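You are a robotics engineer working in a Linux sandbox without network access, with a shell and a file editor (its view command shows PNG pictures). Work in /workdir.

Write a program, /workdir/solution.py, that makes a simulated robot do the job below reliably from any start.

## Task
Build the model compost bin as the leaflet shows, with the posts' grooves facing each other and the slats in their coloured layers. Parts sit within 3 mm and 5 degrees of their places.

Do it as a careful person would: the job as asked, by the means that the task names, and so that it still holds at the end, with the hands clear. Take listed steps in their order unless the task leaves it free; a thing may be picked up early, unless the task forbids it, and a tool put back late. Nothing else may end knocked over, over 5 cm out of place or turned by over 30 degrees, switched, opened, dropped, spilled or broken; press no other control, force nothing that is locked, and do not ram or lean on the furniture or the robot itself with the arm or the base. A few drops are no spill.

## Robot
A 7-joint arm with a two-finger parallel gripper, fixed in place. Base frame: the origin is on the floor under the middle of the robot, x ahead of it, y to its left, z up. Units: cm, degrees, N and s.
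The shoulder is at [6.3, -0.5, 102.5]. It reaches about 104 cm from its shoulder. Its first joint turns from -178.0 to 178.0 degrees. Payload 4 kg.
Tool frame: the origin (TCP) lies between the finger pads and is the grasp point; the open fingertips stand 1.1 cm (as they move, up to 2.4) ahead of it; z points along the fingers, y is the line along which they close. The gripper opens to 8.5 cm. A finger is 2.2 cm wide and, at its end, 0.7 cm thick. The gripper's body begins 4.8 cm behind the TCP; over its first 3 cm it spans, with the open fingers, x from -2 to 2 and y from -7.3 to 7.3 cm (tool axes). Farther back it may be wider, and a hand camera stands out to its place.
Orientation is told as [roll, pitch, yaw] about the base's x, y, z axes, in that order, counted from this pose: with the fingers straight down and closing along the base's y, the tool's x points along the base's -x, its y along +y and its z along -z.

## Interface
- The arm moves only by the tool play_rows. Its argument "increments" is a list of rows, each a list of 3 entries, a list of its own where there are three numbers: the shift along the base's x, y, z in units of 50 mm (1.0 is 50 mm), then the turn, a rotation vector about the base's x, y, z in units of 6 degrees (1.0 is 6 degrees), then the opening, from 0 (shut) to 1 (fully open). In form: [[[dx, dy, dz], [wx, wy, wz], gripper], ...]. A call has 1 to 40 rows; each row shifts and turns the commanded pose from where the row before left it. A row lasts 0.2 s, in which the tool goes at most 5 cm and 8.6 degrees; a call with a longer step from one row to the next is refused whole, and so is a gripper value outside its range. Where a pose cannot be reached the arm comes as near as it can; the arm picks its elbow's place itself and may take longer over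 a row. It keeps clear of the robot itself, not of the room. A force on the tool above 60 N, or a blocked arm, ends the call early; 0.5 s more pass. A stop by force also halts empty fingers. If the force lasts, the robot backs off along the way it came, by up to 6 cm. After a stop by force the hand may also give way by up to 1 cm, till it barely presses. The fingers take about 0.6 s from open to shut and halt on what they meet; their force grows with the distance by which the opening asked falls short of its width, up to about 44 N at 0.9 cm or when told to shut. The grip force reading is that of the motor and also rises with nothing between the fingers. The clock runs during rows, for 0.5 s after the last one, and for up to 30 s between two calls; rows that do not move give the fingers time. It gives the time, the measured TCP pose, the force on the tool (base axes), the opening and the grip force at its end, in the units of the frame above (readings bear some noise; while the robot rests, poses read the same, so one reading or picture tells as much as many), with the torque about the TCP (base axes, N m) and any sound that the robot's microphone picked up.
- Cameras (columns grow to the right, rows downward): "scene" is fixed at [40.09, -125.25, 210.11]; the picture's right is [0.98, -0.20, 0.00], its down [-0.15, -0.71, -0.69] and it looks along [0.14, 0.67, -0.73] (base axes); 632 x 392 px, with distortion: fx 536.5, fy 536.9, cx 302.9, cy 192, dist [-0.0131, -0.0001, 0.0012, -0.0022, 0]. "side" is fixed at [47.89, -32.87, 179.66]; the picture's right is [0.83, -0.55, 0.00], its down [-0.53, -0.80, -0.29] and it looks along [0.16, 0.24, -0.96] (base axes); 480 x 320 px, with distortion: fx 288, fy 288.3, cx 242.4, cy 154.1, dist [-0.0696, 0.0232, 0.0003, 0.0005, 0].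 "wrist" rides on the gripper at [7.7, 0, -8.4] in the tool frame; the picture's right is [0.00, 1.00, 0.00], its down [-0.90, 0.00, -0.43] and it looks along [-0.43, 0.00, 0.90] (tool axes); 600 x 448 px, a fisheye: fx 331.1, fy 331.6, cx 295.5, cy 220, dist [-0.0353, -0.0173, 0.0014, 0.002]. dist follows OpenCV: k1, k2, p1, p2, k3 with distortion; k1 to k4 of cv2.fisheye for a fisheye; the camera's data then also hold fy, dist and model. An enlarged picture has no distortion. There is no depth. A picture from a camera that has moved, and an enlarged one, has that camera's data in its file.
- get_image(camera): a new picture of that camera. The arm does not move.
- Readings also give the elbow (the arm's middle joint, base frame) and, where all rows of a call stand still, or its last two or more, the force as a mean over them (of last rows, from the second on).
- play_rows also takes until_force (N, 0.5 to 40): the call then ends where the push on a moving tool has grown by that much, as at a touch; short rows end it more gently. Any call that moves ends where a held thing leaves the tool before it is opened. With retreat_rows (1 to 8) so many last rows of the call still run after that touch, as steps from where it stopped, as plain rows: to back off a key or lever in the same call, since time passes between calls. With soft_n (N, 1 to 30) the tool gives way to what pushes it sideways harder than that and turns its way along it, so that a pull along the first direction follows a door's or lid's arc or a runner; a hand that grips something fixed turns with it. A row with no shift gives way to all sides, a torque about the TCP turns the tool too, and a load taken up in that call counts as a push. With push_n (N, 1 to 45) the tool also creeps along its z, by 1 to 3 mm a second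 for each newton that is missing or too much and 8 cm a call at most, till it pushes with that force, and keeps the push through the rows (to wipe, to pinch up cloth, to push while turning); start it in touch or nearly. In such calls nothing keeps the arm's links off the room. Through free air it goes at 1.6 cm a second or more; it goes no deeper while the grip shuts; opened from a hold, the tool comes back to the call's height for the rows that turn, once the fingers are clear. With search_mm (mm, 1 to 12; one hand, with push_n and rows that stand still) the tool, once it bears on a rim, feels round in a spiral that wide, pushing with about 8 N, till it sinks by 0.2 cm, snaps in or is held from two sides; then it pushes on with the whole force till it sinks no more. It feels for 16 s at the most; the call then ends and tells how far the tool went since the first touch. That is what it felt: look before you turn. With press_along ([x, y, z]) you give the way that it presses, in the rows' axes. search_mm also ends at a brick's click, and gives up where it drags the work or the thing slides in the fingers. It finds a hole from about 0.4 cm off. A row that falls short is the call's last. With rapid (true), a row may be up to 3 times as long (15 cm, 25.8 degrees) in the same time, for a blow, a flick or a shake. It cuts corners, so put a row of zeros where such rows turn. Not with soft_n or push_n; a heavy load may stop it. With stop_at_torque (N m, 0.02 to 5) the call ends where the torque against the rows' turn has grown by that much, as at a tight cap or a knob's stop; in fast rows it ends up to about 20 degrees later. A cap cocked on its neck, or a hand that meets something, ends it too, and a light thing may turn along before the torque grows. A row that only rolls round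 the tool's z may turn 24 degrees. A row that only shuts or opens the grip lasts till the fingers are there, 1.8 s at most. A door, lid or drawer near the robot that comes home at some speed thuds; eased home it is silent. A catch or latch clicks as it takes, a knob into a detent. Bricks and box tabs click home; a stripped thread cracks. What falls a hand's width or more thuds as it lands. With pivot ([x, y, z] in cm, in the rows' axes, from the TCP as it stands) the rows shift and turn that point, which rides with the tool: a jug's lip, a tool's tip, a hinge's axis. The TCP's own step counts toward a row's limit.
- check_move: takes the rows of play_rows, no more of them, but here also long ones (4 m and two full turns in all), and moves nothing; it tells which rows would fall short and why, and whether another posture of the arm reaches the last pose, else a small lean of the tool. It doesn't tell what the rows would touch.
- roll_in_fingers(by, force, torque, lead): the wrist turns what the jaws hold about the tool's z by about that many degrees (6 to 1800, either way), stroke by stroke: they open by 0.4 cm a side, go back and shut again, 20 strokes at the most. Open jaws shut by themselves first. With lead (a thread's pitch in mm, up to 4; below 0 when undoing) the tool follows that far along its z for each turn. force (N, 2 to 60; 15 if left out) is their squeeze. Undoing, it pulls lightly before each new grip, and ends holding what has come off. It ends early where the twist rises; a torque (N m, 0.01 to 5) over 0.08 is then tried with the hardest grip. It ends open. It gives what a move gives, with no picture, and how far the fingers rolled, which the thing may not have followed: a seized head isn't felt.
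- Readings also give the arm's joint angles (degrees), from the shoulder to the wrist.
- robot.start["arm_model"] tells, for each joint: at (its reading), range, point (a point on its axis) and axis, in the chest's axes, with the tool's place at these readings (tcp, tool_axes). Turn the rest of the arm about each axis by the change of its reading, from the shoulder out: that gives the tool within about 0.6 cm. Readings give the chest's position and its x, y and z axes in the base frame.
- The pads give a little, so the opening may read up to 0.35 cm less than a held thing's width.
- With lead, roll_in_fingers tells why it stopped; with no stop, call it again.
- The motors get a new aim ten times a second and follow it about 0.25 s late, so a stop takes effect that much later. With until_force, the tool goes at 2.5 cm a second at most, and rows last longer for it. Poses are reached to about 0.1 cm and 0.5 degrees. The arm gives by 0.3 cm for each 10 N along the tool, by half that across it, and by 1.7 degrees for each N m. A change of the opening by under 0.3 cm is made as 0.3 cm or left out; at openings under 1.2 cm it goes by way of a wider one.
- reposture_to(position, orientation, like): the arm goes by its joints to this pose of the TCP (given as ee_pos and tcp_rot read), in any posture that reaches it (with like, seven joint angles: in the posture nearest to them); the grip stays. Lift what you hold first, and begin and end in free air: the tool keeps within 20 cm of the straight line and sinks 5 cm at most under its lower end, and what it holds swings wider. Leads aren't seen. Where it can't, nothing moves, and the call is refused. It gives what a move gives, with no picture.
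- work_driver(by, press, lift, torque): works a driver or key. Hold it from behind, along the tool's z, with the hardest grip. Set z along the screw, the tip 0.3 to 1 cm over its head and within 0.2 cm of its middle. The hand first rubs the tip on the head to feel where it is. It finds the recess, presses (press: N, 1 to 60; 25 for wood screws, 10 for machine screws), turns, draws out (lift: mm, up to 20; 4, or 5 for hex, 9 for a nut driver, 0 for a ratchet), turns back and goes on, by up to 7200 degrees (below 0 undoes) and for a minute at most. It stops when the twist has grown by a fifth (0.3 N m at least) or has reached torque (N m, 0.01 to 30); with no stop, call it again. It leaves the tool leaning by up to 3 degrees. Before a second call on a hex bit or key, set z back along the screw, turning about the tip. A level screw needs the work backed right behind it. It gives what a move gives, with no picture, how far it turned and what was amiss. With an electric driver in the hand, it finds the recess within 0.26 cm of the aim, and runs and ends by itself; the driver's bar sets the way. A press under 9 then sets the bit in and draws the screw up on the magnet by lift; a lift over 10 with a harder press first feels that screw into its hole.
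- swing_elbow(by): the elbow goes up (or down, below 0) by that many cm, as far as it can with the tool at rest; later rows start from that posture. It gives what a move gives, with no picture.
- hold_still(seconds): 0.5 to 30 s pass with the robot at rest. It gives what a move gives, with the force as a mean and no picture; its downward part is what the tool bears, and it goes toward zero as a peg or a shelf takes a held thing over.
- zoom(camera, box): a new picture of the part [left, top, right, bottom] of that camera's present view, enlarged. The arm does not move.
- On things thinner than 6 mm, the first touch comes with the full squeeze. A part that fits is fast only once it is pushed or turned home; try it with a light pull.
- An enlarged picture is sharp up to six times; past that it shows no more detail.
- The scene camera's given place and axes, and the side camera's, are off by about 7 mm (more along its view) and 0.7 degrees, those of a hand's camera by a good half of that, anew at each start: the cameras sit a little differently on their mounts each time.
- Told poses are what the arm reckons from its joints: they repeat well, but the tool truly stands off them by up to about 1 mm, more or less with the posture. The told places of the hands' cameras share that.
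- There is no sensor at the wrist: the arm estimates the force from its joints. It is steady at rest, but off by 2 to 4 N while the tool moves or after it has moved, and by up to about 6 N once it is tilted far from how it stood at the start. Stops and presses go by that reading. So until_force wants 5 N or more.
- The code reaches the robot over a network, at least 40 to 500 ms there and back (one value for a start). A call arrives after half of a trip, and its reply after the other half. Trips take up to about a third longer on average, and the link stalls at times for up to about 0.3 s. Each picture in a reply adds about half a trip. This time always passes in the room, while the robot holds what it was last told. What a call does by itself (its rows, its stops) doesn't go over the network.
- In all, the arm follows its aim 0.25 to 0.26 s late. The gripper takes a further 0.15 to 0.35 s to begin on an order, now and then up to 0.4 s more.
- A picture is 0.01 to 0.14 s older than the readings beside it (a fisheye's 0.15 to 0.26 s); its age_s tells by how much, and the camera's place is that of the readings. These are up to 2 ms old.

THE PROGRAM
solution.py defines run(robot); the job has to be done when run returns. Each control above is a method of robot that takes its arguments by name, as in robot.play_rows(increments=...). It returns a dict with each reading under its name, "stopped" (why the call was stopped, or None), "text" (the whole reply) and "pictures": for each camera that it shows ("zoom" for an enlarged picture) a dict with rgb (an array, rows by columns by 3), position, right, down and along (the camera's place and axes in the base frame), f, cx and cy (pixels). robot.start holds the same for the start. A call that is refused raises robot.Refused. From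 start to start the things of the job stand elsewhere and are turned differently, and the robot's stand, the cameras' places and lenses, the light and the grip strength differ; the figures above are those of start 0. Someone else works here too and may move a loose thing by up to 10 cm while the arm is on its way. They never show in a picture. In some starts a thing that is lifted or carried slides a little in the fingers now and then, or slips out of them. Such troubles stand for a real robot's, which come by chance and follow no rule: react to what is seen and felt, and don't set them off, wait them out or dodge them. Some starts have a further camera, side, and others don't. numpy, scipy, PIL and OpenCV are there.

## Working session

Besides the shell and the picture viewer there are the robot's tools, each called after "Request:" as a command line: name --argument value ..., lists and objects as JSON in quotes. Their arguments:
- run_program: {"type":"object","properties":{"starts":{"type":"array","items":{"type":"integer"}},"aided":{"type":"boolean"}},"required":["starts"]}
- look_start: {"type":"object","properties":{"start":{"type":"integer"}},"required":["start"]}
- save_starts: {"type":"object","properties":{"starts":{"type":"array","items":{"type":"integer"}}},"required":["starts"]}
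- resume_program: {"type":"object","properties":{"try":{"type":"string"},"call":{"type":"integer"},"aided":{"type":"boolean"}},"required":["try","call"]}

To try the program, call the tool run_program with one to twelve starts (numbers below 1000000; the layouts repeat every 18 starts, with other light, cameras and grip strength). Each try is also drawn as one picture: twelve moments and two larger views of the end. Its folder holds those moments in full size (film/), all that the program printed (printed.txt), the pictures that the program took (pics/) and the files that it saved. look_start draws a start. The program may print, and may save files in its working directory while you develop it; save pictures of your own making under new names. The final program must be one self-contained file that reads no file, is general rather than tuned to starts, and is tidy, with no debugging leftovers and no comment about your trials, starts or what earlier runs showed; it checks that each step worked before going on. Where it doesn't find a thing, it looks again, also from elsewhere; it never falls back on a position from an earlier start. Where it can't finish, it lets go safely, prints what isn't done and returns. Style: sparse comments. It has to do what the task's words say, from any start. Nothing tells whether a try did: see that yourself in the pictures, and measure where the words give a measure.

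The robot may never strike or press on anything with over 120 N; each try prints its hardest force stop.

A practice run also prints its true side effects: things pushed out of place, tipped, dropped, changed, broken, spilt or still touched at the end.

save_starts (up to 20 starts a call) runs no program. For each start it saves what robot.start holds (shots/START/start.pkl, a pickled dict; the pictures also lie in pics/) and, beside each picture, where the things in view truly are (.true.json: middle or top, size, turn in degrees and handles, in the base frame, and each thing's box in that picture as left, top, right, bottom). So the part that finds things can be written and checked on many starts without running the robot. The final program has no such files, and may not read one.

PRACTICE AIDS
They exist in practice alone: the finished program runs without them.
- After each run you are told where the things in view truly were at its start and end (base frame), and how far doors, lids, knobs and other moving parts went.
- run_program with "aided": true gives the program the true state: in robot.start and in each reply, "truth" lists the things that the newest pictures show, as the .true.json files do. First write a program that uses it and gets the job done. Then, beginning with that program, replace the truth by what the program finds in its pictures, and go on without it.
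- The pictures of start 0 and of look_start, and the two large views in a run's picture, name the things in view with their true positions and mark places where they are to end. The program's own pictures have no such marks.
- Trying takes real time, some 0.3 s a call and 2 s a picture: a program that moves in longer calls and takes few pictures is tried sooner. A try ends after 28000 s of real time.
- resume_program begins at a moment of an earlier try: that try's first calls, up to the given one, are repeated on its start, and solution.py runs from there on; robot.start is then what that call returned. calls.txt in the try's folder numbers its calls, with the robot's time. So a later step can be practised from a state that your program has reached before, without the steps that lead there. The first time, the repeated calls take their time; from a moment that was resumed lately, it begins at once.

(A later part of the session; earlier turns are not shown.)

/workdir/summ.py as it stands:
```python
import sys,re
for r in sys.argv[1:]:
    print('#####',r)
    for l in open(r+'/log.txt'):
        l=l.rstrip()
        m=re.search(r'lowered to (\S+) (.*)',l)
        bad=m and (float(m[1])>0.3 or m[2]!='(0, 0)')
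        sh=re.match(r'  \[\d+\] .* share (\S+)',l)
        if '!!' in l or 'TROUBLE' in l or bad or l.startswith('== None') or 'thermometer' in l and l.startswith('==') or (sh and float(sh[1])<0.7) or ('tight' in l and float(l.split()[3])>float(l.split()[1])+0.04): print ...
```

Request:
run_program --starts '[1,2,3,4,5,7,8,9,10,11,13,14]' --aided true

```text
start 1: the program ran to its end; ended at 1341 s after 576 calls; force stops 0; side effects: none; picture: runs/015_start1/film.png
truly, at the start (base frame, cm): compost bin base middle [63.2, -10.7, 75.1], turned -90.0 degrees; brown slat middle [68.5, 11.0, 76.0], turned -90.0 degrees; brown slat middle [73.5, 11.0, 76.0], turned -90.0 degrees; brown slat middle [48.5, 11.0, 76.0], turned -90.0 degrees; brown slat middle [53.5, 11.0, 76.0], turned -90.0 degrees; green slat middle [53.5, 26.7, 76.0], turned -90.0 degrees; green slat middle [58.5, 26.7, 76.0], turned -90.0 degrees; green slat middle [63.5, 26.7, 76.0], turned -90.0 degrees; green slat middle [63.5, 11.0, 76.0], turned -90.0 degrees; yellow slat middle [48.5, 26.7, 76.0], turned -90.0 degrees; yellow slat middle [73.5, 26.7, 76.0], turned -90.0 degrees; yellow slat middle [58.5, 11.0, 76.0], turned -90.0 degrees; yellow slat middle [68.5, 26.7, 76.0], turned -90.0 degrees; grooved post middle [48.8, -26.4, 79.9], turned -6.0 degrees; grooved post middle [48.1, -33.2, 79.9], turned -96.0 degrees; grooved post middle [47.3, -39.9, 79.9], turned 174.0 degrees
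truly, at the end (base frame, cm): compost bin base middle [63.2, -10.7, 75.1], turned -90.0 degrees; brown slat middle [70.3, -10.7, 77.8], turned -90.0 degrees; brown slat middle [63.3, -17.7, 77.8], turned -180.0 degrees; brown slat middle [56.3, -10.8, 77.8], turned -90.0 degrees; brown slat middle [63.3, -3.8, 77.8], turned 0.0 degrees; green slat middle [56.3, -10.7, 81.0], turned 90.0 degrees; green slat middle [70.3, -10.6, 81.0], turned -90.0 degrees; green slat middle [63.4, -17.7, 81.0], turned -180.0 degrees; green slat middle [63.3, -3.7, 81.0], turned 0.0 degrees; yellow slat middle [56.3, -10.7, 84.2], turned 90.0 degrees; yellow slat middle [63.3, -17.7, 84.2], turned 180.0 degrees; yellow slat middle [63.2, -3.7, 84.2], turned -180.0 degrees; yellow slat middle [70.3, -10.8, 84.2], turned -89.0 degrees; grooved post middle [56.2, -3.8, 80.3], turned -90.0 degrees; grooved post middle [70.2, -3.7, 80.3], turned -180.0 degrees; grooved post middle [70.3, -17.7, 80.3], turned 90.0 degrees
built 19 real 1923 s waiting 1555 sim 1340.8 pics 116

start 2: the program ran to its end; ended at 1438 s after 635 calls; force stops 0; side effects: none; picture: runs/015_start2/film.png
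truly, at the start (base frame, cm): compost bin base middle [58.7, -4.3, 75.1], turned -89.0 degrees; brown slat middle [68.5, 16.0, 76.0], turned -90.0 degrees; brown slat middle [73.5, 16.0, 76.0], turned -90.0 degrees; brown slat middle [48.5, 16.0, 76.0], turned -90.0 degrees; brown slat middle [53.5, 16.0, 76.0], turned -90.0 degrees; green slat middle [53.5, 31.7, 76.0], turned -90.0 degrees; green slat middle [58.5, 31.7, 76.0], turned -90.0 degrees; green slat middle [63.5, 31.7, 76.0], turned -90.0 degrees; green slat middle [63.5, 16.0, 76.0], turned -90.0 degrees; yellow slat middle [48.5, 31.7, 76.0], turned -90.0 degrees; yellow slat middle [73.5, 31.7, 76.0], turned -90.0 degrees; yellow slat middle [58.5, 16.0, 76.0], turned -90.0 degrees; yellow slat middle [68.5, 31.7, 76.0], turned -90.0 degrees; grooved post middle [45.7, -22.7, 79.9], turned 0.0 degrees; grooved post middle [45.7, -29.5, 79.9], turned -90.0 degrees; grooved post middle [45.7, -36.3, 79.9], turned 180.0 degrees
truly, at the end (base frame, cm): compost bin base middle [58.7, -4.3, 75.1], turned -89.0 degrees; brown slat middle [65.8, -4.3, 77.8], turned 91.0 degrees; brown slat middle [58.8, -11.3, 77.8], turned 0.0 degrees; brown slat middle [51.8, -4.4, 77.8], turned 90.0 degrees; brown slat middle [58.7, 2.6, 77.8], turned -179.0 degrees; green slat middle [51.8, -4.4, 81.0], turned 91.0 degrees; green slat middle [65.8, -4.2, 81.0], turned 90.0 degrees; green slat middle [58.9, -11.3, 81.0], turned -180.0 degrees; green slat middle [58.7, 2.7, 81.0], turned 1.0 degrees; yellow slat middle [51.8, -4.4, 84.2], turned 91.0 degrees; yellow slat middle [58.9, -11.3, 84.2], turned -179.0 degrees; yellow slat middle [58.7, 2.7, 84.2], turned -179.0 degrees; yellow slat middle [65.8, -4.3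, 84.2], turned -90.0 degrees; grooved post middle [51.7, 2.6, 80.4], turned -89.0 degrees; grooved post middle [65.7, 2.8, 80.3], turned -179.0 degrees; grooved post middle [65.8, -11.3, 80.3], turned 90.0 degrees
trouble: the base did not show well enough to calibrate the camera
trouble: the base did not show well enough to calibrate the camera
trouble: the lid is not where it was
trouble: the base is not in view
trouble: the base is not in view
trouble: the base is not in view
Not done: the base is not in view
built 17 real 2241 s waiting 1945 sim 1437.1 pics 145

start 3: the program ran to its end; ended at 831 s after 353 calls; force stops 0; side effects: compost post2 on the floor; picture: runs/015_start3/film.png
truly, at the start (base frame, cm): compost bin base middle [56.6, -9.6, 75.1], turned 90.0 degrees; brown slat middle [68.5, 11.0, 76.0], turned -90.0 degrees; brown slat middle [73.5, 11.0, 76.0], turned -90.0 degrees; brown slat middle [48.5, 11.0, 76.0], turned -90.0 degrees; brown slat middle [53.5, 11.0, 76.0], turned -90.0 degrees; green slat middle [53.5, 26.7, 76.0], turned -90.0 degrees; green slat middle [58.5, 26.7, 76.0], turned -90.0 degrees; green slat middle [63.5, 26.7, 76.0], turned -90.0 degrees; green slat middle [63.5, 11.0, 76.0], turned -90.0 degrees; yellow slat middle [48.5, 26.7, 76.0], turned -90.0 degrees; yellow slat middle [73.5, 26.7, 76.0], turned -90.0 degrees; yellow slat middle [58.5, 11.0, 76.0], turned -90.0 degrees; yellow slat middle [68.5, 26.7, 76.0], turned -90.0 degrees; grooved post middle [48.4, -27.2, 79.9], turned -4.0 degrees; grooved post middle [48.0, -34.0, 79.9], turned -94.0 degrees; grooved post middle [47.5, -40.8, 79.9], turned 176.0 degrees
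truly, at the end (base frame, cm): compost bin base middle [56.6, -9.6, 75.1], turned 90.0 degrees; brown slat middle [68.5, 11.0, 76.0], turned -90.0 degrees; brown slat middle [73.5, 11.0, 76.0], turned -90.0 degrees; brown slat middle [48.5, 11.0, 76.0], turned -90.0 degrees; brown slat middle [53.5, 11.0, 76.0], turned -90.0 degrees; green slat middle [53.5, 26.7, 76.0], turned -90.0 degrees; green slat middle [58.5, 26.7, 76.0], turned -90.0 degrees; green slat middle [63.5, 26.7, 76.0], turned -90.0 degrees; green slat middle [63.5, 11.0, 76.0], turned -90.0 degrees; yellow slat middle [48.5, 26.7, 76.0], turned -90.0 degrees; yellow slat middle [73.5, 26.7, 76.0], turned -90.0 degrees; yellow slat middle [58.5, 11.0, 76.0], turned -90.0 degrees; yellow slat middle [68.5, 26.7, 76.0], turned -90.0 degrees; grooved post middle [63.5, -2.6, 80.3], turned -180.0 degrees; grooved post middle [43.4, -31.3, 1.2], turned -51.0 degrees; grooved post middle [63.7, -16.5, 80.3], turned 91.0 degrees
trouble: the arm was stopped: stopped in row 5: the held thing left the tool; the commanded pose is now the measured one
trouble: no post is in view
trouble: no post is in view
trouble: no post is in view
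trouble: no post is in view
Not done: no post is in view
built 3 real 1215 s waiting 806 sim 830.3 pics 95

start 4: the program ran to its end; ended at 1332 s after 626 calls; force stops 0; side effects: none; picture: runs/015_start4/film.png
truly, at the start (base frame, cm): compost bin base middle [53.7, -14.7, 75.1], turned -93.0 degrees; brown slat middle [63.5, 6.0, 76.0], turned -90.0 degrees; brown slat middle [68.5, 6.0, 76.0], turned -90.0 degrees; brown slat middle [43.5, 6.0, 76.0], turned -90.0 degrees; brown slat middle [48.5, 6.0, 76.0], turned -90.0 degrees; green slat middle [48.5, 21.7, 76.0], turned -90.0 degrees; green slat middle [53.5, 21.7, 76.0], turned -90.0 degrees; green slat middle [58.5, 21.7, 76.0], turned -90.0 degrees; green slat middle [58.5, 6.0, 76.0], turned -90.0 degrees; yellow slat middle [43.5, 21.7, 76.0], turned -90.0 degrees; yellow slat middle [68.5, 21.7, 76.0], turned -90.0 degrees; yellow slat middle [53.5, 6.0, 76.0], turned -90.0 degrees; yellow slat middle [63.5, 21.7, 76.0], turned -90.0 degrees; grooved post middle [41.9, -31.9, 79.9], turned -2.0 degrees; grooved post middle [41.6, -38.7, 79.9], turned -92.0 degrees; grooved post middle [41.4, -45.5, 79.9], turned 178.0 degrees
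truly, at the end (base frame, cm): compost bin base middle [53.7, -14.7, 75.1], turned -93.0 degrees; brown slat middle [54.1, -7.7, 77.8], turned 177.0 degrees; brown slat middle [60.7, -15.2, 77.8], turned 87.0 degrees; brown slat middle [53.3, -21.7, 77.8], turned 177.0 degrees; brown slat middle [46.7, -14.3, 77.8], turned -93.0 degrees; green slat middle [53.3, -21.7, 81.0], turned -3.0 degrees; green slat middle [46.7, -14.4, 81.0], turned 87.0 degrees; green slat middle [60.6, -15.1, 81.0], turned 87.0 degrees; green slat middle [54.1, -7.8, 81.0], turned -3.0 degrees; yellow slat middle [53.2, -21.8, 84.2], turned 177.0 degrees; yellow slat middle [60.7, -15.2, 84.2], turned -93.0 degrees; yellow slat middle [46.7, -14.4, 84.2], turned 87.0 degrees; yellow slat middle [54.1, -7.8, 84.2], turned 177.0 degrees; grooved post middle [46.3, -21.3, 80.3], turned -3.0 degrees; grooved post middle [47.1, -7.4, 80.3], turned -93.0 degrees; grooved post middle [61.1, -8.1, 80.3], turned 177.0 degrees
trouble: the arm was stopped: stopped in row 17: the held thing left the tool; the commanded pose is now the measured one
trouble: the base is not in view
trouble: the base is not in view
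trouble: the base is not in view
Not done: the base is not in view
built 18 real 2131 s waiting 1750 sim 1331.8 pics 135

start 5: the program ran to its end; ended at 1843 s after 864 calls; force stops 0; side effects: none; picture: runs/015_start5/film.png
truly, at the start (base frame, cm): compost bin base middle [57.1, 0.0, 75.1], turned -89.0 degrees; brown slat middle [63.5, 21.0, 76.0], turned -90.0 degrees; brown slat middle [68.5, 21.0, 76.0], turned -90.0 degrees; brown slat middle [43.5, 21.0, 76.0], turned -90.0 degrees; brown slat middle [48.5, 21.0, 76.0], turned -90.0 degrees; green slat middle [48.5, 36.7, 76.0], turned -90.0 degrees; green slat middle [53.5, 36.7, 76.0], turned -90.0 degrees; green slat middle [58.5, 36.7, 76.0], turned -90.0 degrees; green slat middle [58.5, 21.0, 76.0], turned -90.0 degrees; yellow slat middle [43.5, 36.7, 76.0], turned -90.0 degrees; yellow slat middle [68.5, 36.7, 76.0], turned -90.0 degrees; yellow slat middle [53.5, 21.0, 76.0], turned -90.0 degrees; yellow slat middle [63.5, 36.7, 76.0], turned -90.0 degrees; grooved post middle [41.9, -16.3, 79.9], turned -3.0 degrees; grooved post middle [41.5, -23.1, 79.9], turned -93.0 degrees; grooved post middle [41.1, -29.9, 79.9], turned 177.0 degrees
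truly, at the end (base frame, cm): compost bin base middle [57.1, 0.0, 75.1], turned -89.0 degrees; brown slat middle [64.1, 0.1, 77.8], turned 90.0 degrees; brown slat middle [57.2, -7.0, 77.8], turned -179.0 degrees; brown slat middle [50.1, -0.1, 77.8], turned 91.0 degrees; brown slat middle [57.1, 7.0, 77.8], turned 1.0 degrees; green slat middle [50.2, -0.1, 81.0], turned -89.0 degrees; green slat middle [64.2, 0.1, 81.0], turned 90.0 degrees; green slat middle [57.3, -7.0, 81.0], turned 1.0 degrees; green slat middle [57.2, 7.0, 81.0], turned 1.0 degrees; yellow slat middle [57.2, 7.0, 84.2], turned -179.0 degrees; yellow slat middle [57.3, -7.0, 84.2], turned -179.0 degrees; yellow slat middle [50.2, -0.2, 84.2], turned 91.0 degrees; yellow slat middle [64.2, 0.1, 84.2], turned -90.0 degrees; grooved post middle [50.1, 6.9, 80.3], turned -89.0 degrees; grooved post middle [64.1, 7.1, 80.4], turned -179.0 degrees; grooved post middle [64.2, -6.9, 80.4], turned 91.0 degrees
trouble: the arm was stopped: stopped in row 8: the held thing left the tool; the commanded pose is now the measured one
trouble: the post is not where it was
trouble: the post is not where it was
trouble: the tube is not where it was
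trouble: the base is not in view
trouble: the base is not in view
trouble: the base is not in view
Not done: the base is not in view
built 17 real 2800 s waiting 2321 sim 1843.1 pics 199

start 7: the program ran to its end; ended at 1010 s after 389 calls; force stops 0; side effects: compost slat brown1 is still touched; picture: runs/015_start7/film.png
truly, at the start (base frame, cm): compost bin base middle [52.3, -9.0, 75.1], turned -175.0 degrees; brown slat middle [58.5, 11.0, 76.0], turned -90.0 degrees; brown slat middle [63.5, 11.0, 76.0], turned -90.0 degrees; brown slat middle [38.5, 11.0, 76.0], turned -90.0 degrees; brown slat middle [43.5, 11.0, 76.0], turned -90.0 degrees; green slat middle [43.5, 26.7, 76.0], turned -90.0 degrees; green slat middle [48.5, 26.7, 76.0], turned -90.0 degrees; green slat middle [53.5, 26.7, 76.0], turned -90.0 degrees; green slat middle [53.5, 11.0, 76.0], turned -90.0 degrees; yellow slat middle [38.5, 26.7, 76.0], turned -90.0 degrees; yellow slat middle [63.5, 26.7, 76.0], turned -90.0 degrees; yellow slat middle [48.5, 11.0, 76.0], turned -90.0 degrees; yellow slat middle [58.5, 26.7, 76.0], turned -90.0 degrees; grooved post middle [38.7, -25.9, 79.9], turned -8.0 degrees; grooved post middle [37.7, -32.6, 79.9], turned -98.0 degrees; grooved post middle [36.8, -39.3, 79.9], turned 172.0 degrees
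truly, at the end (base frame, cm): compost bin base middle [52.3, -9.0, 75.1], turned -175.0 degrees; brown slat middle [57.1, -39.4, 111.7], turned -14.0 degrees; brown slat middle [52.9, -15.9, 77.8], turned 5.0 degrees; brown slat middle [38.4, 11.0, 76.0], turned -90.0 degrees; brown slat middle [43.4, 11.0, 76.0], turned -90.0 degrees; green slat middle [43.5, 26.7, 76.0], turned -90.0 degrees; green slat middle [48.4, 26.7, 76.0], turned -90.0 degrees; green slat middle [53.4, 26.7, 76.0], turned -90.0 degrees; green slat middle [53.4, 11.0, 76.0], turned -90.0 degrees; yellow slat middle [38.5, 26.7, 76.0], turned -90.0 degrees; yellow slat middle [63.4, 26.7, 76.0], turned -90.0 degrees; yellow slat middle [48.4, 11.0, 76.0], turned -90.0 degrees; yellow slat middle [58.4, 26.7, 76.0], turned -90.0 degrees; grooved post middle [44.7, -2.7, 80.3], turned -85.0 degrees; grooved post middle [58.6, -1.5, 80.3], turned -175.0 degrees; grooved post middle [59.9, -15.3, 80.3], turned 95.0 degrees
trouble: the brown slat did not come up with the hand
trouble: the post is not where it was
trouble: the post is not where it was
trouble: the base is not in view
Not done: the base is not in view
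built 6 real 1607 s waiting 1228 sim 1009.2 pics 94

start 8: the program ran to its end; ended at 1169 s after 488 calls; force stops 0; side effects: compost slat green4 is still touched; picture: runs/015_start8/film.png
truly, at the start (base frame, cm): compost bin base middle [51.7, 0.2, 75.1], turned 9.0 degrees; brown slat middle [62.9, 20.6, 76.0], turned -90.0 degrees; brown slat middle [67.9, 20.6, 76.0], turned -90.0 degrees; brown slat middle [42.9, 20.8, 76.0], turned -90.0 degrees; brown slat middle [47.9, 20.7, 76.0], turned -90.0 degrees; green slat middle [48.0, 36.4, 76.0], turned -90.0 degrees; green slat middle [53.0, 36.4, 76.0], turned -90.0 degrees; green slat middle [58.0, 36.3, 76.0], turned -90.0 degrees; green slat middle [57.9, 20.6, 76.0], turned -90.0 degrees; yellow slat middle [43.0, 36.5, 76.0], turned -90.0 degrees; yellow slat middle [68.0, 36.3, 76.0], turned -90.0 degrees; yellow slat middle [52.9, 20.7, 76.0], turned -90.0 degrees; yellow slat middle [63.0, 36.3, 76.0], turned -90.0 degrees; grooved post middle [42.9, -17.0, 79.9], turned -2.0 degrees; grooved post middle [42.7, -23.8, 79.9], turned -92.0 degrees; grooved post middle [42.4, -30.6, 79.9], turned 178.0 degrees
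truly, at the end (base frame, cm): compost bin base middle [51.7, 0.2, 75.1], turned 9.0 degrees; brown slat middle [58.6, 1.3, 77.8], turned -81.0 degrees; brown slat middle [52.9, -6.7, 77.8], turned -171.0 degrees; brown slat middle [44.8, -1.0, 77.8], turned 99.0 degrees; brown slat middle [50.7, 7.1, 77.8], turned -171.0 degrees; green slat middle [48.0, 36.4, 76.0], turned -90.0 degrees; green slat middle [65.5, 2.3, 74.3], turned 86.0 degrees; green slat middle [52.8, -6.7, 81.0], turned -171.0 degrees; green slat middle [57.0, -39.4, 111.1], turned 166.0 degrees; yellow slat middle [43.0, 36.5, 76.0], turned -90.0 degrees; yellow slat middle [68.0, 36.3, 76.0], turned -90.0 degrees; yellow slat middle [52.9, 20.7, 76.0], turned -90.0 degrees; yellow slat middle [63.0, 36.3, 76.0], turned -90.0 degrees; grooved post middle [43.7, 6.0, 80.3], turned -80.0 degrees; grooved post middle [57.5, 8.2, 80.3], turned -171.0 degrees; grooved post middle [59.8, -5.6, 80.3], turned 99.0 degrees
trouble: the arm was stopped: stopped in row 15: the held thing left the tool; the commanded pose is now the measured one
trouble: the arm was stopped: stopped in row 9: the held thing left the tool; the commanded pose is now the measured one
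trouble: the base is not in view
trouble: the post is not where it was
trouble: the base is not in view
Not done: the base is not in view
built 10 real 1722 s waiting 1295 sim 1168.2 pics 120

start 9: the program did not end by itself; ended at 112 s after 58 calls; force stops 0; side effects: none; picture: runs/015_start9/film.png
truly, at the start (base frame, cm): compost bin base middle [55.2, -9.7, 75.1], turned -97.0 degrees; brown slat middle [63.5, 11.0, 76.0], turned -90.0 degrees; brown slat middle [68.5, 11.0, 76.0], turned -90.0 degrees; brown slat middle [43.5, 11.0, 76.0], turned -90.0 degrees; brown slat middle [48.5, 11.0, 76.0], turned -90.0 degrees; green slat middle [48.5, 26.7, 76.0], turned -90.0 degrees; green slat middle [53.5, 26.7, 76.0], turned -90.0 degrees; green slat middle [58.5, 26.7, 76.0], turned -90.0 degrees; green slat middle [58.5, 11.0, 76.0], turned -90.0 degrees; yellow slat middle [43.5, 26.7, 76.0], turned -90.0 degrees; yellow slat middle [68.5, 26.7, 76.0], turned -90.0 degrees; yellow slat middle [53.5, 11.0, 76.0], turned -90.0 degrees; yellow slat middle [63.5, 26.7, 76.0], turned -90.0 degrees; grooved post middle [43.0, -26.6, 79.9], turned -2.0 degrees; grooved post middle [42.8, -33.4, 79.9], turned -92.0 degrees; grooved post middle [42.6, -40.2, 79.9], turned 178.0 degrees
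truly, at the end (base frame, cm): compost bin base middle [55.2, -9.7, 75.1], turned -97.0 degrees; brown slat middle [63.5, 11.0, 76.0], turned -90.0 degrees; brown slat middle [68.5, 11.0, 76.0], turned -90.0 degrees; brown slat middle [43.5, 11.0, 76.0], turned -90.0 degrees; brown slat middle [48.5, 11.0, 76.0], turned -90.0 degrees; green slat middle [48.5, 26.7, 76.0], turned -90.0 degrees; green slat middle [53.5, 26.7, 76.0], turned -90.0 degrees; green slat middle [58.5, 26.7, 76.0], turned -90.0 degrees; green slat middle [58.5, 11.0, 76.0], turned -90.0 degrees; yellow slat middle [43.5, 26.7, 76.0], turned -90.0 degrees; yellow slat middle [68.5, 26.7, 76.0], turned -90.0 degrees; yellow slat middle [53.5, 11.0, 76.0], turned -90.0 degrees; yellow slat middle [63.5, 26.7, 76.0], turned -90.0 degrees; grooved post middle [43.0, -26.6, 79.9], turned -2.0 degrees; grooved post middle [42.8, -33.4, 79.9], turned -92.0 degrees; grooved post middle [42.6, -40.2, 79.9], turned 178.0 degrees

start 10: the program ran to its end; ended at 1495 s after 624 calls; force stops 0; side effects: none; picture: runs/015_start10/film.png
truly, at the start (base frame, cm): compost bin base middle [57.2, -15.8, 75.1], turned -92.0 degrees; brown slat middle [62.3, 5.2, 76.0], turned -92.0 degrees; brown slat middle [67.3, 5.0, 76.0], turned -92.0 degrees; brown slat middle [42.3, 5.8, 76.0], turned -92.0 degrees; brown slat middle [47.3, 5.6, 76.0], turned -92.0 degrees; green slat middle [47.7, 21.3, 76.0], turned -92.0 degrees; green slat middle [52.7, 21.2, 76.0], turned -92.0 degrees; green slat middle [57.7, 21.0, 76.0], turned -92.0 degrees; green slat middle [57.3, 5.3, 76.0], turned -92.0 degrees; yellow slat middle [42.7, 21.5, 76.0], turned -92.0 degrees; yellow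 slat middle [67.7, 20.7, 76.0], turned -92.0 degrees; yellow slat middle [52.3, 5.5, 76.0], turned -92.0 degrees; yellow slat middle [62.7, 20.9, 76.0], turned -92.0 degrees; grooved post middle [44.3, -32.9, 79.9], turned -2.0 degrees; grooved post middle [44.1, -39.7, 79.9], turned -92.0 degrees; grooved post middle [43.9, -46.5, 79.9], turned 178.0 degrees
truly, at the end (base frame, cm): compost bin base middle [57.2, -15.8, 75.1], turned -92.0 degrees; brown slat middle [57.5, -8.8, 77.8], turned 178.0 degrees; brown slat middle [64.3, -16.0, 77.8], turned 88.0 degrees; brown slat middle [57.0, -22.8, 77.8], turned -2.0 degrees; brown slat middle [50.3, -15.6, 77.8], turned -92.0 degrees; green slat middle [57.0, -22.8, 81.0], turned -2.0 degrees; green slat middle [50.2, -15.5, 81.0], turned 88.0 degrees; green slat middle [64.3, -15.9, 81.0], turned 88.0 degrees; green slat middle [57.5, -8.7, 81.0], turned -2.0 degrees; yellow slat middle [56.9, -22.8, 84.2], turned 178.0 degrees; yellow slat middle [64.2, -15.9, 84.2], turned -92.0 degrees; yellow slat middle [50.3, -15.5, 84.2], turned 88.0 degrees; yellow slat middle [57.5, -8.6, 84.2], turned 178.0 degrees; grooved post middle [50.0, -22.6, 80.3], turned -2.0 degrees; grooved post middle [50.5, -8.5, 80.4], turned -92.0 degrees; grooved post middle [64.5, -9.0, 80.4], turned 178.0 degrees
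trouble: the hand cannot take the thermometer
trouble: the base is not in view
trouble: the arm was stopped: stopped in row 7: the arm was blocked (hand on something outside); the commanded pose is now the measured one
trouble: the base is not in view
Not done: the base is not in view
built 18 real 2223 s waiting 1807 sim 1494.0 pics 130

start 11: the program ran to its end; ended at 1538 s after 697 calls; force stops 0; side effects: compost gauge is still touched; picture: runs/015_start11/film.png
truly, at the start (base frame, cm): compost bin base middle [60.8, -4.2, 75.1], turned -90.0 degrees; brown slat middle [67.9, 15.3, 76.0], turned -92.0 degrees; brown slat middle [72.9, 15.1, 76.0], turned -92.0 degrees; brown slat middle [47.9, 15.9, 76.0], turned -92.0 degrees; brown slat middle [52.9, 15.7, 76.0], turned -92.0 degrees; green slat middle [53.4, 31.4, 76.0], turned -92.0 degrees; green slat middle [58.4, 31.3, 76.0], turned -92.0 degrees; green slat middle [63.4, 31.1, 76.0], turned -92.0 degrees; green slat middle [62.9, 15.4, 76.0], turned -92.0 degrees; yellow slat middle [48.4, 31.6, 76.0], turned -92.0 degrees; yellow slat middle [73.4, 30.8, 76.0], turned -92.0 degrees; yellow slat middle [57.9, 15.6, 76.0], turned -92.0 degrees; yellow slat middle [68.4, 31.0, 76.0], turned -92.0 degrees; grooved post middle [48.2, -23.4, 79.9], turned 3.0 degrees; grooved post middle [48.5, -30.2, 79.9], turned -87.0 degrees; grooved post middle [48.8, -37.0, 79.9], turned -177.0 degrees
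truly, at the end (base frame, cm): compost bin base middle [60.8, -4.2, 75.1], turned -90.0 degrees; brown slat middle [67.9, -4.3, 77.8], turned 90.0 degrees; brown slat middle [60.8, -11.3, 77.8], turned -180.0 degrees; brown slat middle [53.9, -4.2, 77.8], turned -90.0 degrees; brown slat middle [60.9, 2.8, 77.8], turned -180.0 degrees; green slat middle [53.9, -4.2, 81.0], turned -90.0 degrees; green slat middle [67.9, -4.3, 81.0], turned 90.0 degrees; green slat middle [60.8, -11.3, 81.0], turned 180.0 degrees; green slat middle [60.9, 2.8, 81.0], turned 180.0 degrees; yellow slat middle [53.9, -4.2, 84.2], turned 90.0 degrees; yellow slat middle [60.8, -11.2, 84.2], turned -180.0 degrees; yellow slat middle [60.9, 2.8, 84.2], turned -180.0 degrees; yellow slat middle [67.9, -4.3, 84.2], turned -90.0 degrees; grooved post middle [53.8, 2.8, 80.3], turned -90.0 degrees; grooved post middle [67.9, 2.8, 80.3], turned -180.0 degrees; grooved post middle [67.9, -11.2, 80.3], turned 90.0 degrees
trouble: the thermometer does not go in
trouble: the base is not in view
trouble: the base is not in view
trouble: the base is not in view
Not done: the base is not in view
built 18 real 2308 s waiting 1826 sim 1537.6 pics 148

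start 13: the program did not end by itself; ended at 105 s after 59 calls; force stops 0; side effects: none; picture: runs/015_start13/film.png
truly, at the start (base frame, cm): compost bin base middle [55.1, -4.0, 75.1], turned -90.0 degrees; brown slat middle [63.5, 16.0, 76.0], turned -90.0 degrees; brown slat middle [68.5, 16.0, 76.0], turned -90.0 degrees; brown slat middle [43.5, 16.0, 76.0], turned -90.0 degrees; brown slat middle [48.5, 16.0, 76.0], turned -90.0 degrees; green slat middle [48.5, 31.7, 76.0], turned -90.0 degrees; green slat middle [53.5, 31.7, 76.0], turned -90.0 degrees; green slat middle [58.5, 31.7, 76.0], turned -90.0 degrees; green slat middle [58.5, 16.0, 76.0], turned -90.0 degrees; yellow slat middle [43.5, 31.7, 76.0], turned -90.0 degrees; yellow slat middle [68.5, 31.7, 76.0], turned -90.0 degrees; yellow slat middle [53.5, 16.0, 76.0], turned -90.0 degrees; yellow slat middle [63.5, 31.7, 76.0], turned -90.0 degrees; grooved post middle [44.0, -22.4, 79.9], turned -3.0 degrees; grooved post middle [43.6, -29.2, 79.9], turned -93.0 degrees; grooved post middle [43.3, -36.0, 79.9], turned 177.0 degrees
truly, at the end (base frame, cm): compost bin base middle [55.1, -4.0, 75.1], turned -90.0 degrees; brown slat middle [63.5, 16.0, 76.0], turned -90.0 degrees; brown slat middle [68.5, 16.0, 76.0], turned -90.0 degrees; brown slat middle [43.5, 16.0, 76.0], turned -90.0 degrees; brown slat middle [48.5, 16.0, 76.0], turned -90.0 degrees; green slat middle [48.5, 31.7, 76.0], turned -90.0 degrees; green slat middle [53.5, 31.7, 76.0], turned -90.0 degrees; green slat middle [58.5, 31.7, 76.0], turned -90.0 degrees; green slat middle [58.5, 16.0, 76.0], turned -90.0 degrees; yellow slat middle [43.5, 31.7, 76.0], turned -90.0 degrees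; yellow slat middle [68.5, 31.7, 76.0], turned -90.0 degrees; yellow slat middle [53.5, 16.0, 76.0], turned -90.0 degrees; yellow slat middle [63.5, 31.7, 76.0], turned -90.0 degrees; grooved post middle [44.0, -22.4, 79.9], turned -3.0 degrees; grooved post middle [43.6, -29.2, 79.9], turned -93.0 degrees; grooved post middle [43.3, -36.0, 79.9], turned 177.0 degrees

start 14: the program ran to its end; ended at 1362 s after 616 calls; force stops 0; side effects: none; picture: runs/015_start14/film.png
truly, at the start (base frame, cm): compost bin base middle [65.0, -20.6, 75.1], turned -86.0 degrees; brown slat middle [73.5, 1.0, 76.0], turned -90.0 degrees; brown slat middle [78.5, 1.0, 76.0], turned -90.0 degrees; brown slat middle [53.5, 1.0, 76.0], turned -90.0 degrees; brown slat middle [58.5, 1.0, 76.0], turned -90.0 degrees; green slat middle [58.5, 16.7, 76.0], turned -90.0 degrees; green slat middle [63.5, 16.7, 76.0], turned -90.0 degrees; green slat middle [68.5, 16.7, 76.0], turned -90.0 degrees; green slat middle [68.5, 1.0, 76.0], turned -90.0 degrees; yellow slat middle [53.5, 16.7, 76.0], turned -90.0 degrees; yellow slat middle [78.5, 16.7, 76.0], turned -90.0 degrees; yellow slat middle [63.5, 1.0, 76.0], turned -90.0 degrees; yellow slat middle [73.5, 16.7, 76.0], turned -90.0 degrees; grooved post middle [52.7, -36.8, 79.9], turned 0.0 degrees; grooved post middle [52.6, -43.6, 79.9], turned -90.0 degrees; grooved post middle [52.6, -50.4, 79.9], turned 180.0 degrees
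truly, at the end (base frame, cm): compost bin base middle [65.0, -20.6, 75.1], turned -86.0 degrees; brown slat middle [72.0, -20.1, 77.8], turned 94.0 degrees; brown slat middle [65.6, -27.6, 77.8], turned -176.0 degrees; brown slat middle [58.1, -21.2, 77.8], turned -86.0 degrees; brown slat middle [64.5, -13.7, 77.8], turned -175.0 degrees; green slat middle [58.1, -21.2, 81.0], turned 94.0 degrees; green slat middle [64.5, -13.7, 81.0], turned -176.0 degrees; green slat middle [65.6, -27.6, 81.0], turned -176.0 degrees; green slat middle [72.0, -20.1, 81.0], turned 94.0 degrees; yellow slat middle [58.1, -21.2, 84.2], turned 94.0 degrees; yellow slat middle [65.6, -27.6, 84.2], turned -176.0 degrees; yellow slat middle [64.5, -13.6, 84.2], turned -176.0 degrees; yellow slat middle [72.0, -20.1, 84.2], turned 94.0 degrees; grooved post middle [57.5, -14.2, 80.3], turned -86.0 degrees; grooved post middle [71.5, -13.1, 80.3], turned -176.0 degrees; grooved post middle [72.5, -27.1, 80.3], turned 94.0 degrees
built 19 real 2088 s waiting 1727 sim 1362.0 pics 117
```

```bash
cd /workdir; python summ.py runs/015_start{1,2,3,4,5} | cut -c1-170
```

```text
##### runs/015_start1
  [025] refit brown slat share 0.63 shot 45 [73.49 11.01 74.41] 90.3 moved [-0.02 -0.    0.02 -0.03 -0.01  0.26]
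  [026] refit brown slat share 0.69 shot 45 [74.82 11.16 74.39] 102.3 moved [ 1.31  0.15 -0.    0.    0.   12.27]
  [027] refit brown slat share 0.50 shot 46 [74.82 11.14 74.4 ] 102.8 moved [ 0.   -0.02  0.01  0.03 -0.01  0.49]
  [034] refit brown slat share 0.67 shot 52 [68.49 11.01 74.43] 90.3 moved [-0.04 -0.01  0.01 -0.03 -0.01  0.31]
  [035] refit brown slat share 0.67 shot 52 [68.49 11.01 74.43] 90.3 moved [-0.04 -0.01  0.01 -0.03 -0.01  0.31]
     tight 0.77 loose 0.94 [ 0.08  0.06 -0.38  0.04  2.33  0.03]
== ('thermometer',) thermometer [ 63.92 -29.05  77.  ] cost 4.8 leans 64 12 [-0.27  0.    2.26] t 1272.6 real 1844 call 547
##### runs/015_start2
TROUBLE the base did not show well enough to calibrate the camera t 66.1 call 35 [59.37 -4.65 97.99]
TROUBLE the base did not show well enough to calibrate the camera t 135.6 call 72 [59.24 -4.57 98.12]
  [001] thermometer share 0.37 shot 42 [ 58.22 -17.76  76.69] 37.7 moved [ 0.02  0.03  0.87 -1.81  2.03 -1.11]
     tight 0.54 loose 0.94 [0.09 0.02 1.34 0.04 0.35 0.08]
  lowered to 0.36 (0, 0)
     tight 0.84 loose 0.93 [-0.19  0.03  0.1   0.05  0.44 -0.04]
     tight 0.68 loose 0.82 [-0.04  0.05  0.68 -0.03  4.32  0.15]
  [039] refit brown slat share 0.59 shot 81 [53.5  15.93 74.45] 89.8 moved [ 0.03 -0.02  0.01 -0.03  0.   -0.21]
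  [040] refit brown slat share 0.59 shot 81 [53.42 15.28 74.43] 90.6 moved [-0.05 -0.68 -0.    0.   -0.01  0.65]
  [041] refit brown slat share 0.64 shot 82 [53.46 15.79 74.45] 90.0 moved [-0.05 -0.15  0.    0.06 -0.    0.22]
     tight 0.72 loose 0.92 [ 0.   -0.03  0.35 -0.   -0.84  0.02]
     tight 0.81 loose 0.96 [-0.03  0.07  0.09  0.05  1.24  0.04]
     tight 0.83 loose 0.97 [ 0.16  0.02 -0.19  0.02  1.63  0.07]
   !! t 1261.9 stopped in row 7: the force on the tool changed by as much as was asked; the commanded pose now lies on the row's line, as far along as the tool got []
  lowered to 2.17 (0, 0)
     tight 0.43 loose 1.00 [ 0.01  0.03  0.7  -0.08 14.73 -0.09]
  [096] refit lid share 0.08 shot 136 [ 62.34 -43.72  75.64] 66.6 moved [ 0.04 -0.29 -0.    0.02  0.   -2.11]
  [097] refit lid share 0.12 shot 136 [ 62.22 -44.13  75.64] 74.9 moved [-0.08 -0.69  0.    0.04  0.    6.26]
TROUBLE the lid is not where it was t 1360.6 call 601 [ 62.39 -42.93  83.95]
TROUBLE the base is not in view t 1387.2 call 612 [ 54.12 -36.61 114.29]
TROUBLE the base is not in view t 1413.9 call 624 [ 49.11 -31.62 114.24]
TROUBLE the base is not in view t 1437.1 call 635 [ 56.7  -39.77 114.31]
##### runs/015_start3
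  lowered to 1.43 (0, 0)
   !! t 337.5 stopped in row 5: the held thing left the tool; the commanded pose is now the measured one ['stopped in row 5: the held thing left the tool; the commanded p
TROUBLE the arm was stopped: stopped in row 5: the held thing left the tool; the commanded pose is now the measured one t 337.5 call 146 [ 47.89 -34.11 100.31]
   !! t 340.3 None ['heard: thud, thud']
TROUBLE no post is in view t 512.5 call 218 [63.72 -6.56 90.9 ]
TROUBLE no post is in view t 619.6 call 264 [ 60.69 -26.45  93.81]
TROUBLE no post is in view t 727.1 call 310 [ 60.76 -26.41  93.69]
TROUBLE no post is in view t 830.3 call 353 [ 60.71 -26.45  93.73]
##### runs/015_start4
  [001] thermometer share 0.66 shot 22 [ 57.92 -31.91  76.99] -23.0 moved [-0.04  0.03 -0.13  2.74  0.57  0.08]
  [026] refit brown slat share 0.63 shot 46 [68.42  5.96 74.44] 89.6 moved [-0.06 -0.05  0.    0.01 -0.01 -0.57]
  [027] refit brown slat share 0.67 shot 46 [69.45  5.87 74.44] 80.9 moved [ 0.98 -0.14  0.   -0.    0.01 -9.29]
  [038] refit brown slat share 0.67 shot 57 [48.48  5.98 74.45] 90.3 moved [ 0.   -0.02  0.04  0.06  0.01  0.14]
  [060] refit green slat share 0.67 shot 78 [53.42 21.67 74.46] 90.0 moved [-0.08 -0.    0.02  0.02 -0.01 -0.05]
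  [061] refit green slat share 0.67 shot 78 [53.42 21.67 74.46] 90.0 moved [-0.08 -0.    0.02  0.02 -0.01 -0.05]
== None thermometer [ 57.92 -31.91  76.99] cost 0.1 leans 7 8 [-1.28  0.    0.73] t 1148.6 real 1896 call 543
     tight 0.88 loose 0.93 [-0.14  0.04  0.07  0.17 -0.5  -0.34]
  [103] thermometer share 0.69 shot 122 [ 53.91 -48.43  77.14] -132.5 moved [ 0.04 -0.03  0.02 -2.08 -3.16  4.99]
== ('thermometer',) thermometer [ 53.91 -48.43  77.14] cost 4.8 leans 65 12 [-0.27  0.    2.26] t 1216.4 real 1987 call 572
== ('thermometer',) thermometer [ 53.94 -48.48  77.06] cost 5.5 leans 19 60 [-1.11  0.    1.94] t 1236.0 real 2011 call 579
   !! t 1268.9 stopped in row 17: the held thing left the tool; the commanded pose is now the measured one ['heard: thud', 'stopped in row 17: the held thing left the too
TROUBLE the arm was stopped: stopped in row 17: the held thing left the tool; the commanded pose is now the measured one t 1268.9 call 592 [ 54.6  -31.85  94.43]
TROUBLE the base is not in view t 1289.7 call 603 [ 54.07 -36.53 114.25]
TROUBLE the base is not in view t 1311.4 call 615 [ 49.12 -31.52 114.28]
TROUBLE the base is not in view t 1331.8 call 626 [ 55.97 -39.1  114.34]
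##### runs/015_start5
  [001] thermometer share 0.64 shot 22 [ 58.19 -15.29  77.01] -179.9 moved [ 0.03 -0.11 -0.06  4.06  2.36  3.69]
     tight 0.82 loose 0.87 [-0.11 -0.    0.11 -0.22  0.44  0.  ]
  [025] refit brown slat share 0.64 shot 45 [68.53 21.07 74.4 ] 90.3 moved [-0.   -0.09  0.    0.04  0.    0.13]
  [026] refit brown slat share 0.61 shot 45 [68.53 21.07 74.4 ] 90.3 moved [-0.   -0.09  0.    0.04  0.    0.13]
  [031] refit brown slat share 0.67 shot 50 [63.54 21.03 74.36] 90.4 moved [-0.01 -0.14 -0.05 -0.09  0.01  0.25]
  [032] refit brown slat share 0.62 shot 50 [63.5  21.02 74.36] 90.1 moved [-0.04 -0.14 -0.05 -0.09 -0.01 -0.03]
   !! t 478.4 stopped in row 8: the held thing left the tool; the commanded pose is now the measured one ['heard: thud', 'stopped in row 8: the held thing left the tool; 
TROUBLE the arm was stopped: stopped in row 8: the held thing left the tool; the commanded pose is now the measured one t 478.4 call 226 [65.61 19.09 95.77]
  [035] refit brown slat share 0.53 shot 65 [63.48 20.55 74.44] 90.9 moved [-0.24 -0.45 -0.01  0.   -0.02 -0.77]
  [036] refit brown slat share 0.57 shot 65 [62.91 21.41 74.44] 90.1 moved [-0.81  0.41  0.    0.   -0.   -1.56]
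  [037] refit post share 0.25 shot 66 [64.22 -4.56 74.52] 90.7 moved [-0.08 -0.32 -0.13  0.23 -0.    0.01]
  [038] refit post share 0.43 shot 66 [65.18 -5.91 74.57] 97.9 moved [ 0.88 -1.67 -0.08 -0.    0.06  7.21]
  [039] refit post share 0.25 shot 67 [64.87  9.64 74.75] -179.6 moved [ 0.67 -0.24 -0.01  0.05 -0.06 -0.28]
  [040] refit post share 0.26 shot 67 [64.86 11.19 74.75] -180.0 moved [ 0.66  1.31 -0.   -0.12 -0.02 -0.6 ]
  [041] refit post share 0.28 shot 68 [63.85 -4.57 74.62] 92.8 moved [-0.45 -0.33 -0.04 -0.01 -0.03  2.17]
  [042] refit post share 0.36 shot 68 [64.12 -5.66 74.66] 92.4 moved [-0.19 -1.43  0.01  0.05  0.03  1.71]
  [043] refit post share 0.26 shot 69 [64.15  9.53 74.72] 178.9 moved [-0.04 -0.35 -0.04 -0.06  0.07 -1.76]
  [044] refit post share 0.34 shot 69 [64.14  8.74 74.71] -179.4 moved [-0.05 -1.14 -0.04  0.09 -0.06 -0.02]
TROUBLE the post is not where it was t 634.5 call 290 [ 57.25   8.16 104.98]
  [045] thermometer share 0.68 shot 83 [ 58.16 -15.33  76.56] -175.6 moved [ 0.01  0.17  0.81  2.94  4.12 -2.66]
  [046] thermometer share 0.42 shot 85 [ 47.77 -12.74  75.72] -13.5 moved [  -1.12    0.06   -0.1    -8.69   -0.1  -179.4 ]
  [047] thermometer share 0.34 shot 87 [34.55 -9.48 76.35] -88.7 moved [ -3.43   1.89   0.54  -1.4    1.18 101.5 ]
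  [048] thermometer share 0.29 shot 90 [ 61.35 -13.07  75.87] 168.7 moved [-1.49  0.47  0.05  0.48  5.38 -8.53]
  [049] thermometer share 0.28 shot 92 [ 34.42 -14.17  74.18] -90.3 moved [ -2.53   2.93  -1.02 -72.46  71.68  68.04]
== None brown slat [63.48 20.55 74.44] cost 0.2 leans 15 15 [-1.37  0.    4.17] t 830.2 real 1428 call 362
     tight 0.44 loose 0.89 [ -0.23  -0.01   0.93   0.03 -15.04  -0.04]
  [055] refit post share 0.14 shot 97 [64.4  -3.02 74.68] 92.2 moved [ 0.14 -0.08  0.02 -0.15 -0.32  1.83]
  [056] refit post share 0.26 shot 97 [65.4  -4.5  74.66] 92.4 moved [ 1.13 -1.56  0.   -0.13 -0.24  2.03]
  [057] refit post share 0.23 shot 98 [64.9  11.66 74.81] -180.0 moved [ 0.65  0.49  0.02  0.24 -0.34 -0.28]
  [058] refit post share 0.23 shot 98 [64.79 11.64 74.73] -177.1 moved [ 0.54  0.47 -0.06 -0.16  0.21  2.65]
  [059] refit post share 0.17 shot 99 [64.06 -3.45 74.63] 87.8 moved [-0.21 -0.51 -0.03 -0.07  0.01 -2.54]
  [060] refit post share 0.30 shot 99 [63.57 -4.51 74.65] 91.8 moved [-0.7  -1.57 -0.01 -0.04 -0.06  1.49]
  [061] refit post share 0.12 shot 100 [64.64 10.58 74.84] -179.2 moved [ 0.39 -0.59  0.05  0.04  0.1   0.55]
  [062] refit post share 0.43 shot 100 [63.51  9.86 74.78] -161.1 moved [-0.74 -1.31 -0.01  0.04  0.04 18.56]
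TROUBLE the post is not where it was t 893.1 call 390 [52.19  9.33 95.14]
  [063] thermometer share 0.67 shot 114 [ 58.21 -15.25  76.99] -154.1 moved [ 0.05  0.2   1.17 -4.9   6.65 -3.07]
  [065] refit post share 0.24 shot 115 [64.71 -5.68 74.67] 90.9 moved [ 0.34 -0.44  0.01  0.05  0.04  0.17]
  [067] refit post share 0.22 shot 116 [64.13  9.55 74.83] -179.3 moved [-0.13  0.68  0.04  0.04 -0.03 -0.01]
  [068] refit post share 0.37 shot 116 [63.53  7.79 74.79] 173.1 moved [-0.73 -1.08  0.01 -0.15 -0.19 -7.54]
  [070] refit post share 0.47 shot 118 [64.14  8.66 74.77] 179.2 moved [-0.12 -0.21 -0.02 -0.1  -0.04 -1.51]
     tight 0.83 loose 0.95 [ 0.93 -0.03 -0.29 -0.03 -5.37 -0.12]
   !! t 1043.4 stopped in row 7: the force on the tool changed by as much as was asked; the commanded pose now lies on the row's line, as far along as the tool got []
  lowered to 3.62 (0, 0)
     tight 0.32 loose 0.75 [ -1.48   0.    -1.29   0.06 -19.12  -0.06]
   !! t 1071.7 stopped in row 5: the force on the tool changed by as much as was asked; the commanded pose now lies on the row's line, as far along as the tool got []
  lowered to 2.54 (0, 0)
     tight 0.50 loose 0.90 [ 0.46 -0.01 -0.74 -0.05 19.19  0.05]
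  lowered to 7.78 (1, 0)
     tight 0.73 loose 0.93 [ 0.14  0.01 -0.2  -0.08  2.72  0.42]
  lowered to 7.90 (-1, 0)
     tight 0.73 loose 0.87 [ 0.49 -0.01  0.21 -0.    7.94 -0.14]
  lowered to 1.97 (0, 0.7)
     tight 0.75 loose 0.97 [ 0.16  0.02  0.41  0.1  16.74 -0.26]
  lowered to -0.13 (0, -0.7)
  [091] refit post share 0.38 shot 138 [50.03  8.48 74.72] -88.2 moved [-0.18 -0.19 -0.06 -0.09 -0.18  1.05]
  [095] refit brown slat share 0.67 shot 141 [43.53 21.02 74.34] 90.4 moved [ 0.01 -0.02 -0.06 -0.13  0.01  0.08]
  [098] refit post share 0.27 shot 143 [49.83 -6.06 74.8 ] -0.2 moved [-0.6  -0.64  0.04 -0.08  0.12 -0.84]
   !! t 1295.3 stopped in row 6: the force on the tool changed by as much as was asked; the commanded pose now lies on the row's line, as far along as the tool got []
  lowered to 0.66 (0, 0)
  [112] refit green slat share 0.63 shot 156 [58.5  21.02 74.42] 90.1 moved [ 0.   -0.14 -0.03 -0.05 -0.01  0.06]
  [113] refit green slat share 0.67 shot 156 [58.49 21.02 74.42] 90.0 moved [-0.   -0.14 -0.03 -0.05 -0.01  0.02]
  [144] refit tube share 0.06 shot 187 [57.39  1.67 74.76] 3.9 moved [ 0.06 -0.06 -0.01 -0.02  0.   -0.  ]
  [145] refit tube share 0.09 shot 187 [57.53  1.66 74.77] 3.9 moved [ 0.2  -0.07 -0.   -0.01 -0.   -0.  ]
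  [146] refit tube share 0.11 shot 188 [57.57  1.29 74.78] 3.9 moved [ 0.24 -0.44  0.01 -0.01 -0.02 -0.01]
  [147] refit tube share 0.15 shot 188 [57.58  1.32 74.8 ] -8.1 moved [  0.25  -0.41   0.03   0.03  -0.1  -12.  ]
TROUBLE the tube is not where it was t 1749.1 call 817 [51.72 -9.55 95.18]
== None lid [ 56.83 -38.04  75.49] cost 0.0 leans 0 0 [-0.02  0.02  3.41] t 1751.6 real 2711 call 818
TROUBLE the base is not in view t 1804.7 call 842 [ 54.03 -36.54 114.19]
TROUBLE the base is not in view t 1824.3 call 853 [ 49.07 -31.56 114.21]
TROUBLE the base is not in view t 1843.1 call 864 [ 56.67 -39.74 114.23]
```

```bash
cd /workdir && for s in 9 13; do echo == $s; cat runs/015_start$s/printed.txt | tail -8; tail -3 runs/015_start$s/log.txt; done
```

```text
== 9
      colour 0.78 [58.6 26.6]
  (refit green slat share 0.65) [58.51 10.94 74.46] 90.0
      colour 0.77 [58.6 11. ]
== 13
      colour 0.67 [53.4 16. ]
  (refit yellow slat share 0.82) [63.41 31.7  74.35] 90.1
      colour 0.64 [63.4 31.6]
```

```bash
cd /workdir && free -m; cat /sys/fs/cgroup/memory.max /sys/fs/cgroup/memory.peak 2>/dev/null; cat /sys/fs/cgroup/memory.events 2>/dev/null; ls -la runs/015_start9 | head -20; tail -3 runs/015_start9/calls.txt; df -h /workdir | tail -1
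```

```text
               total        used        free      shared  buff/cache   available
Mem:            3984         354        3509          13         344        3630
Swap:              0           0           0
total 1604
drwxr-xr-x  4 agent agent    4096 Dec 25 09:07 .
drwxr-xr-x 42 agent agent    4096 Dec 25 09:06 ..
-rw-r--r--  1 agent agent    1086 Jan  1  1970 calls.txt
drwxr-xr-x  2 agent agent    4096 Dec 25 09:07 film
-rw-r--r--  1 agent agent 1538925 Jan  1  1970 film.png
-rw-r--r--  1 agent agent    1940 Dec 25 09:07 log.txt
drwxr-xr-x  2 agent agent    4096 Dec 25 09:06 pics
-rw-r--r--  1 agent agent       0 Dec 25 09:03 printed.txt
-rw-r--r--  1 agent agent   74079 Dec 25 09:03 solution.py
56 110.1 s play_rows
57 111.4 s play_rows
58 111.6 s zoom
/dev/vda        252G  2.9G   79G   4% /
```

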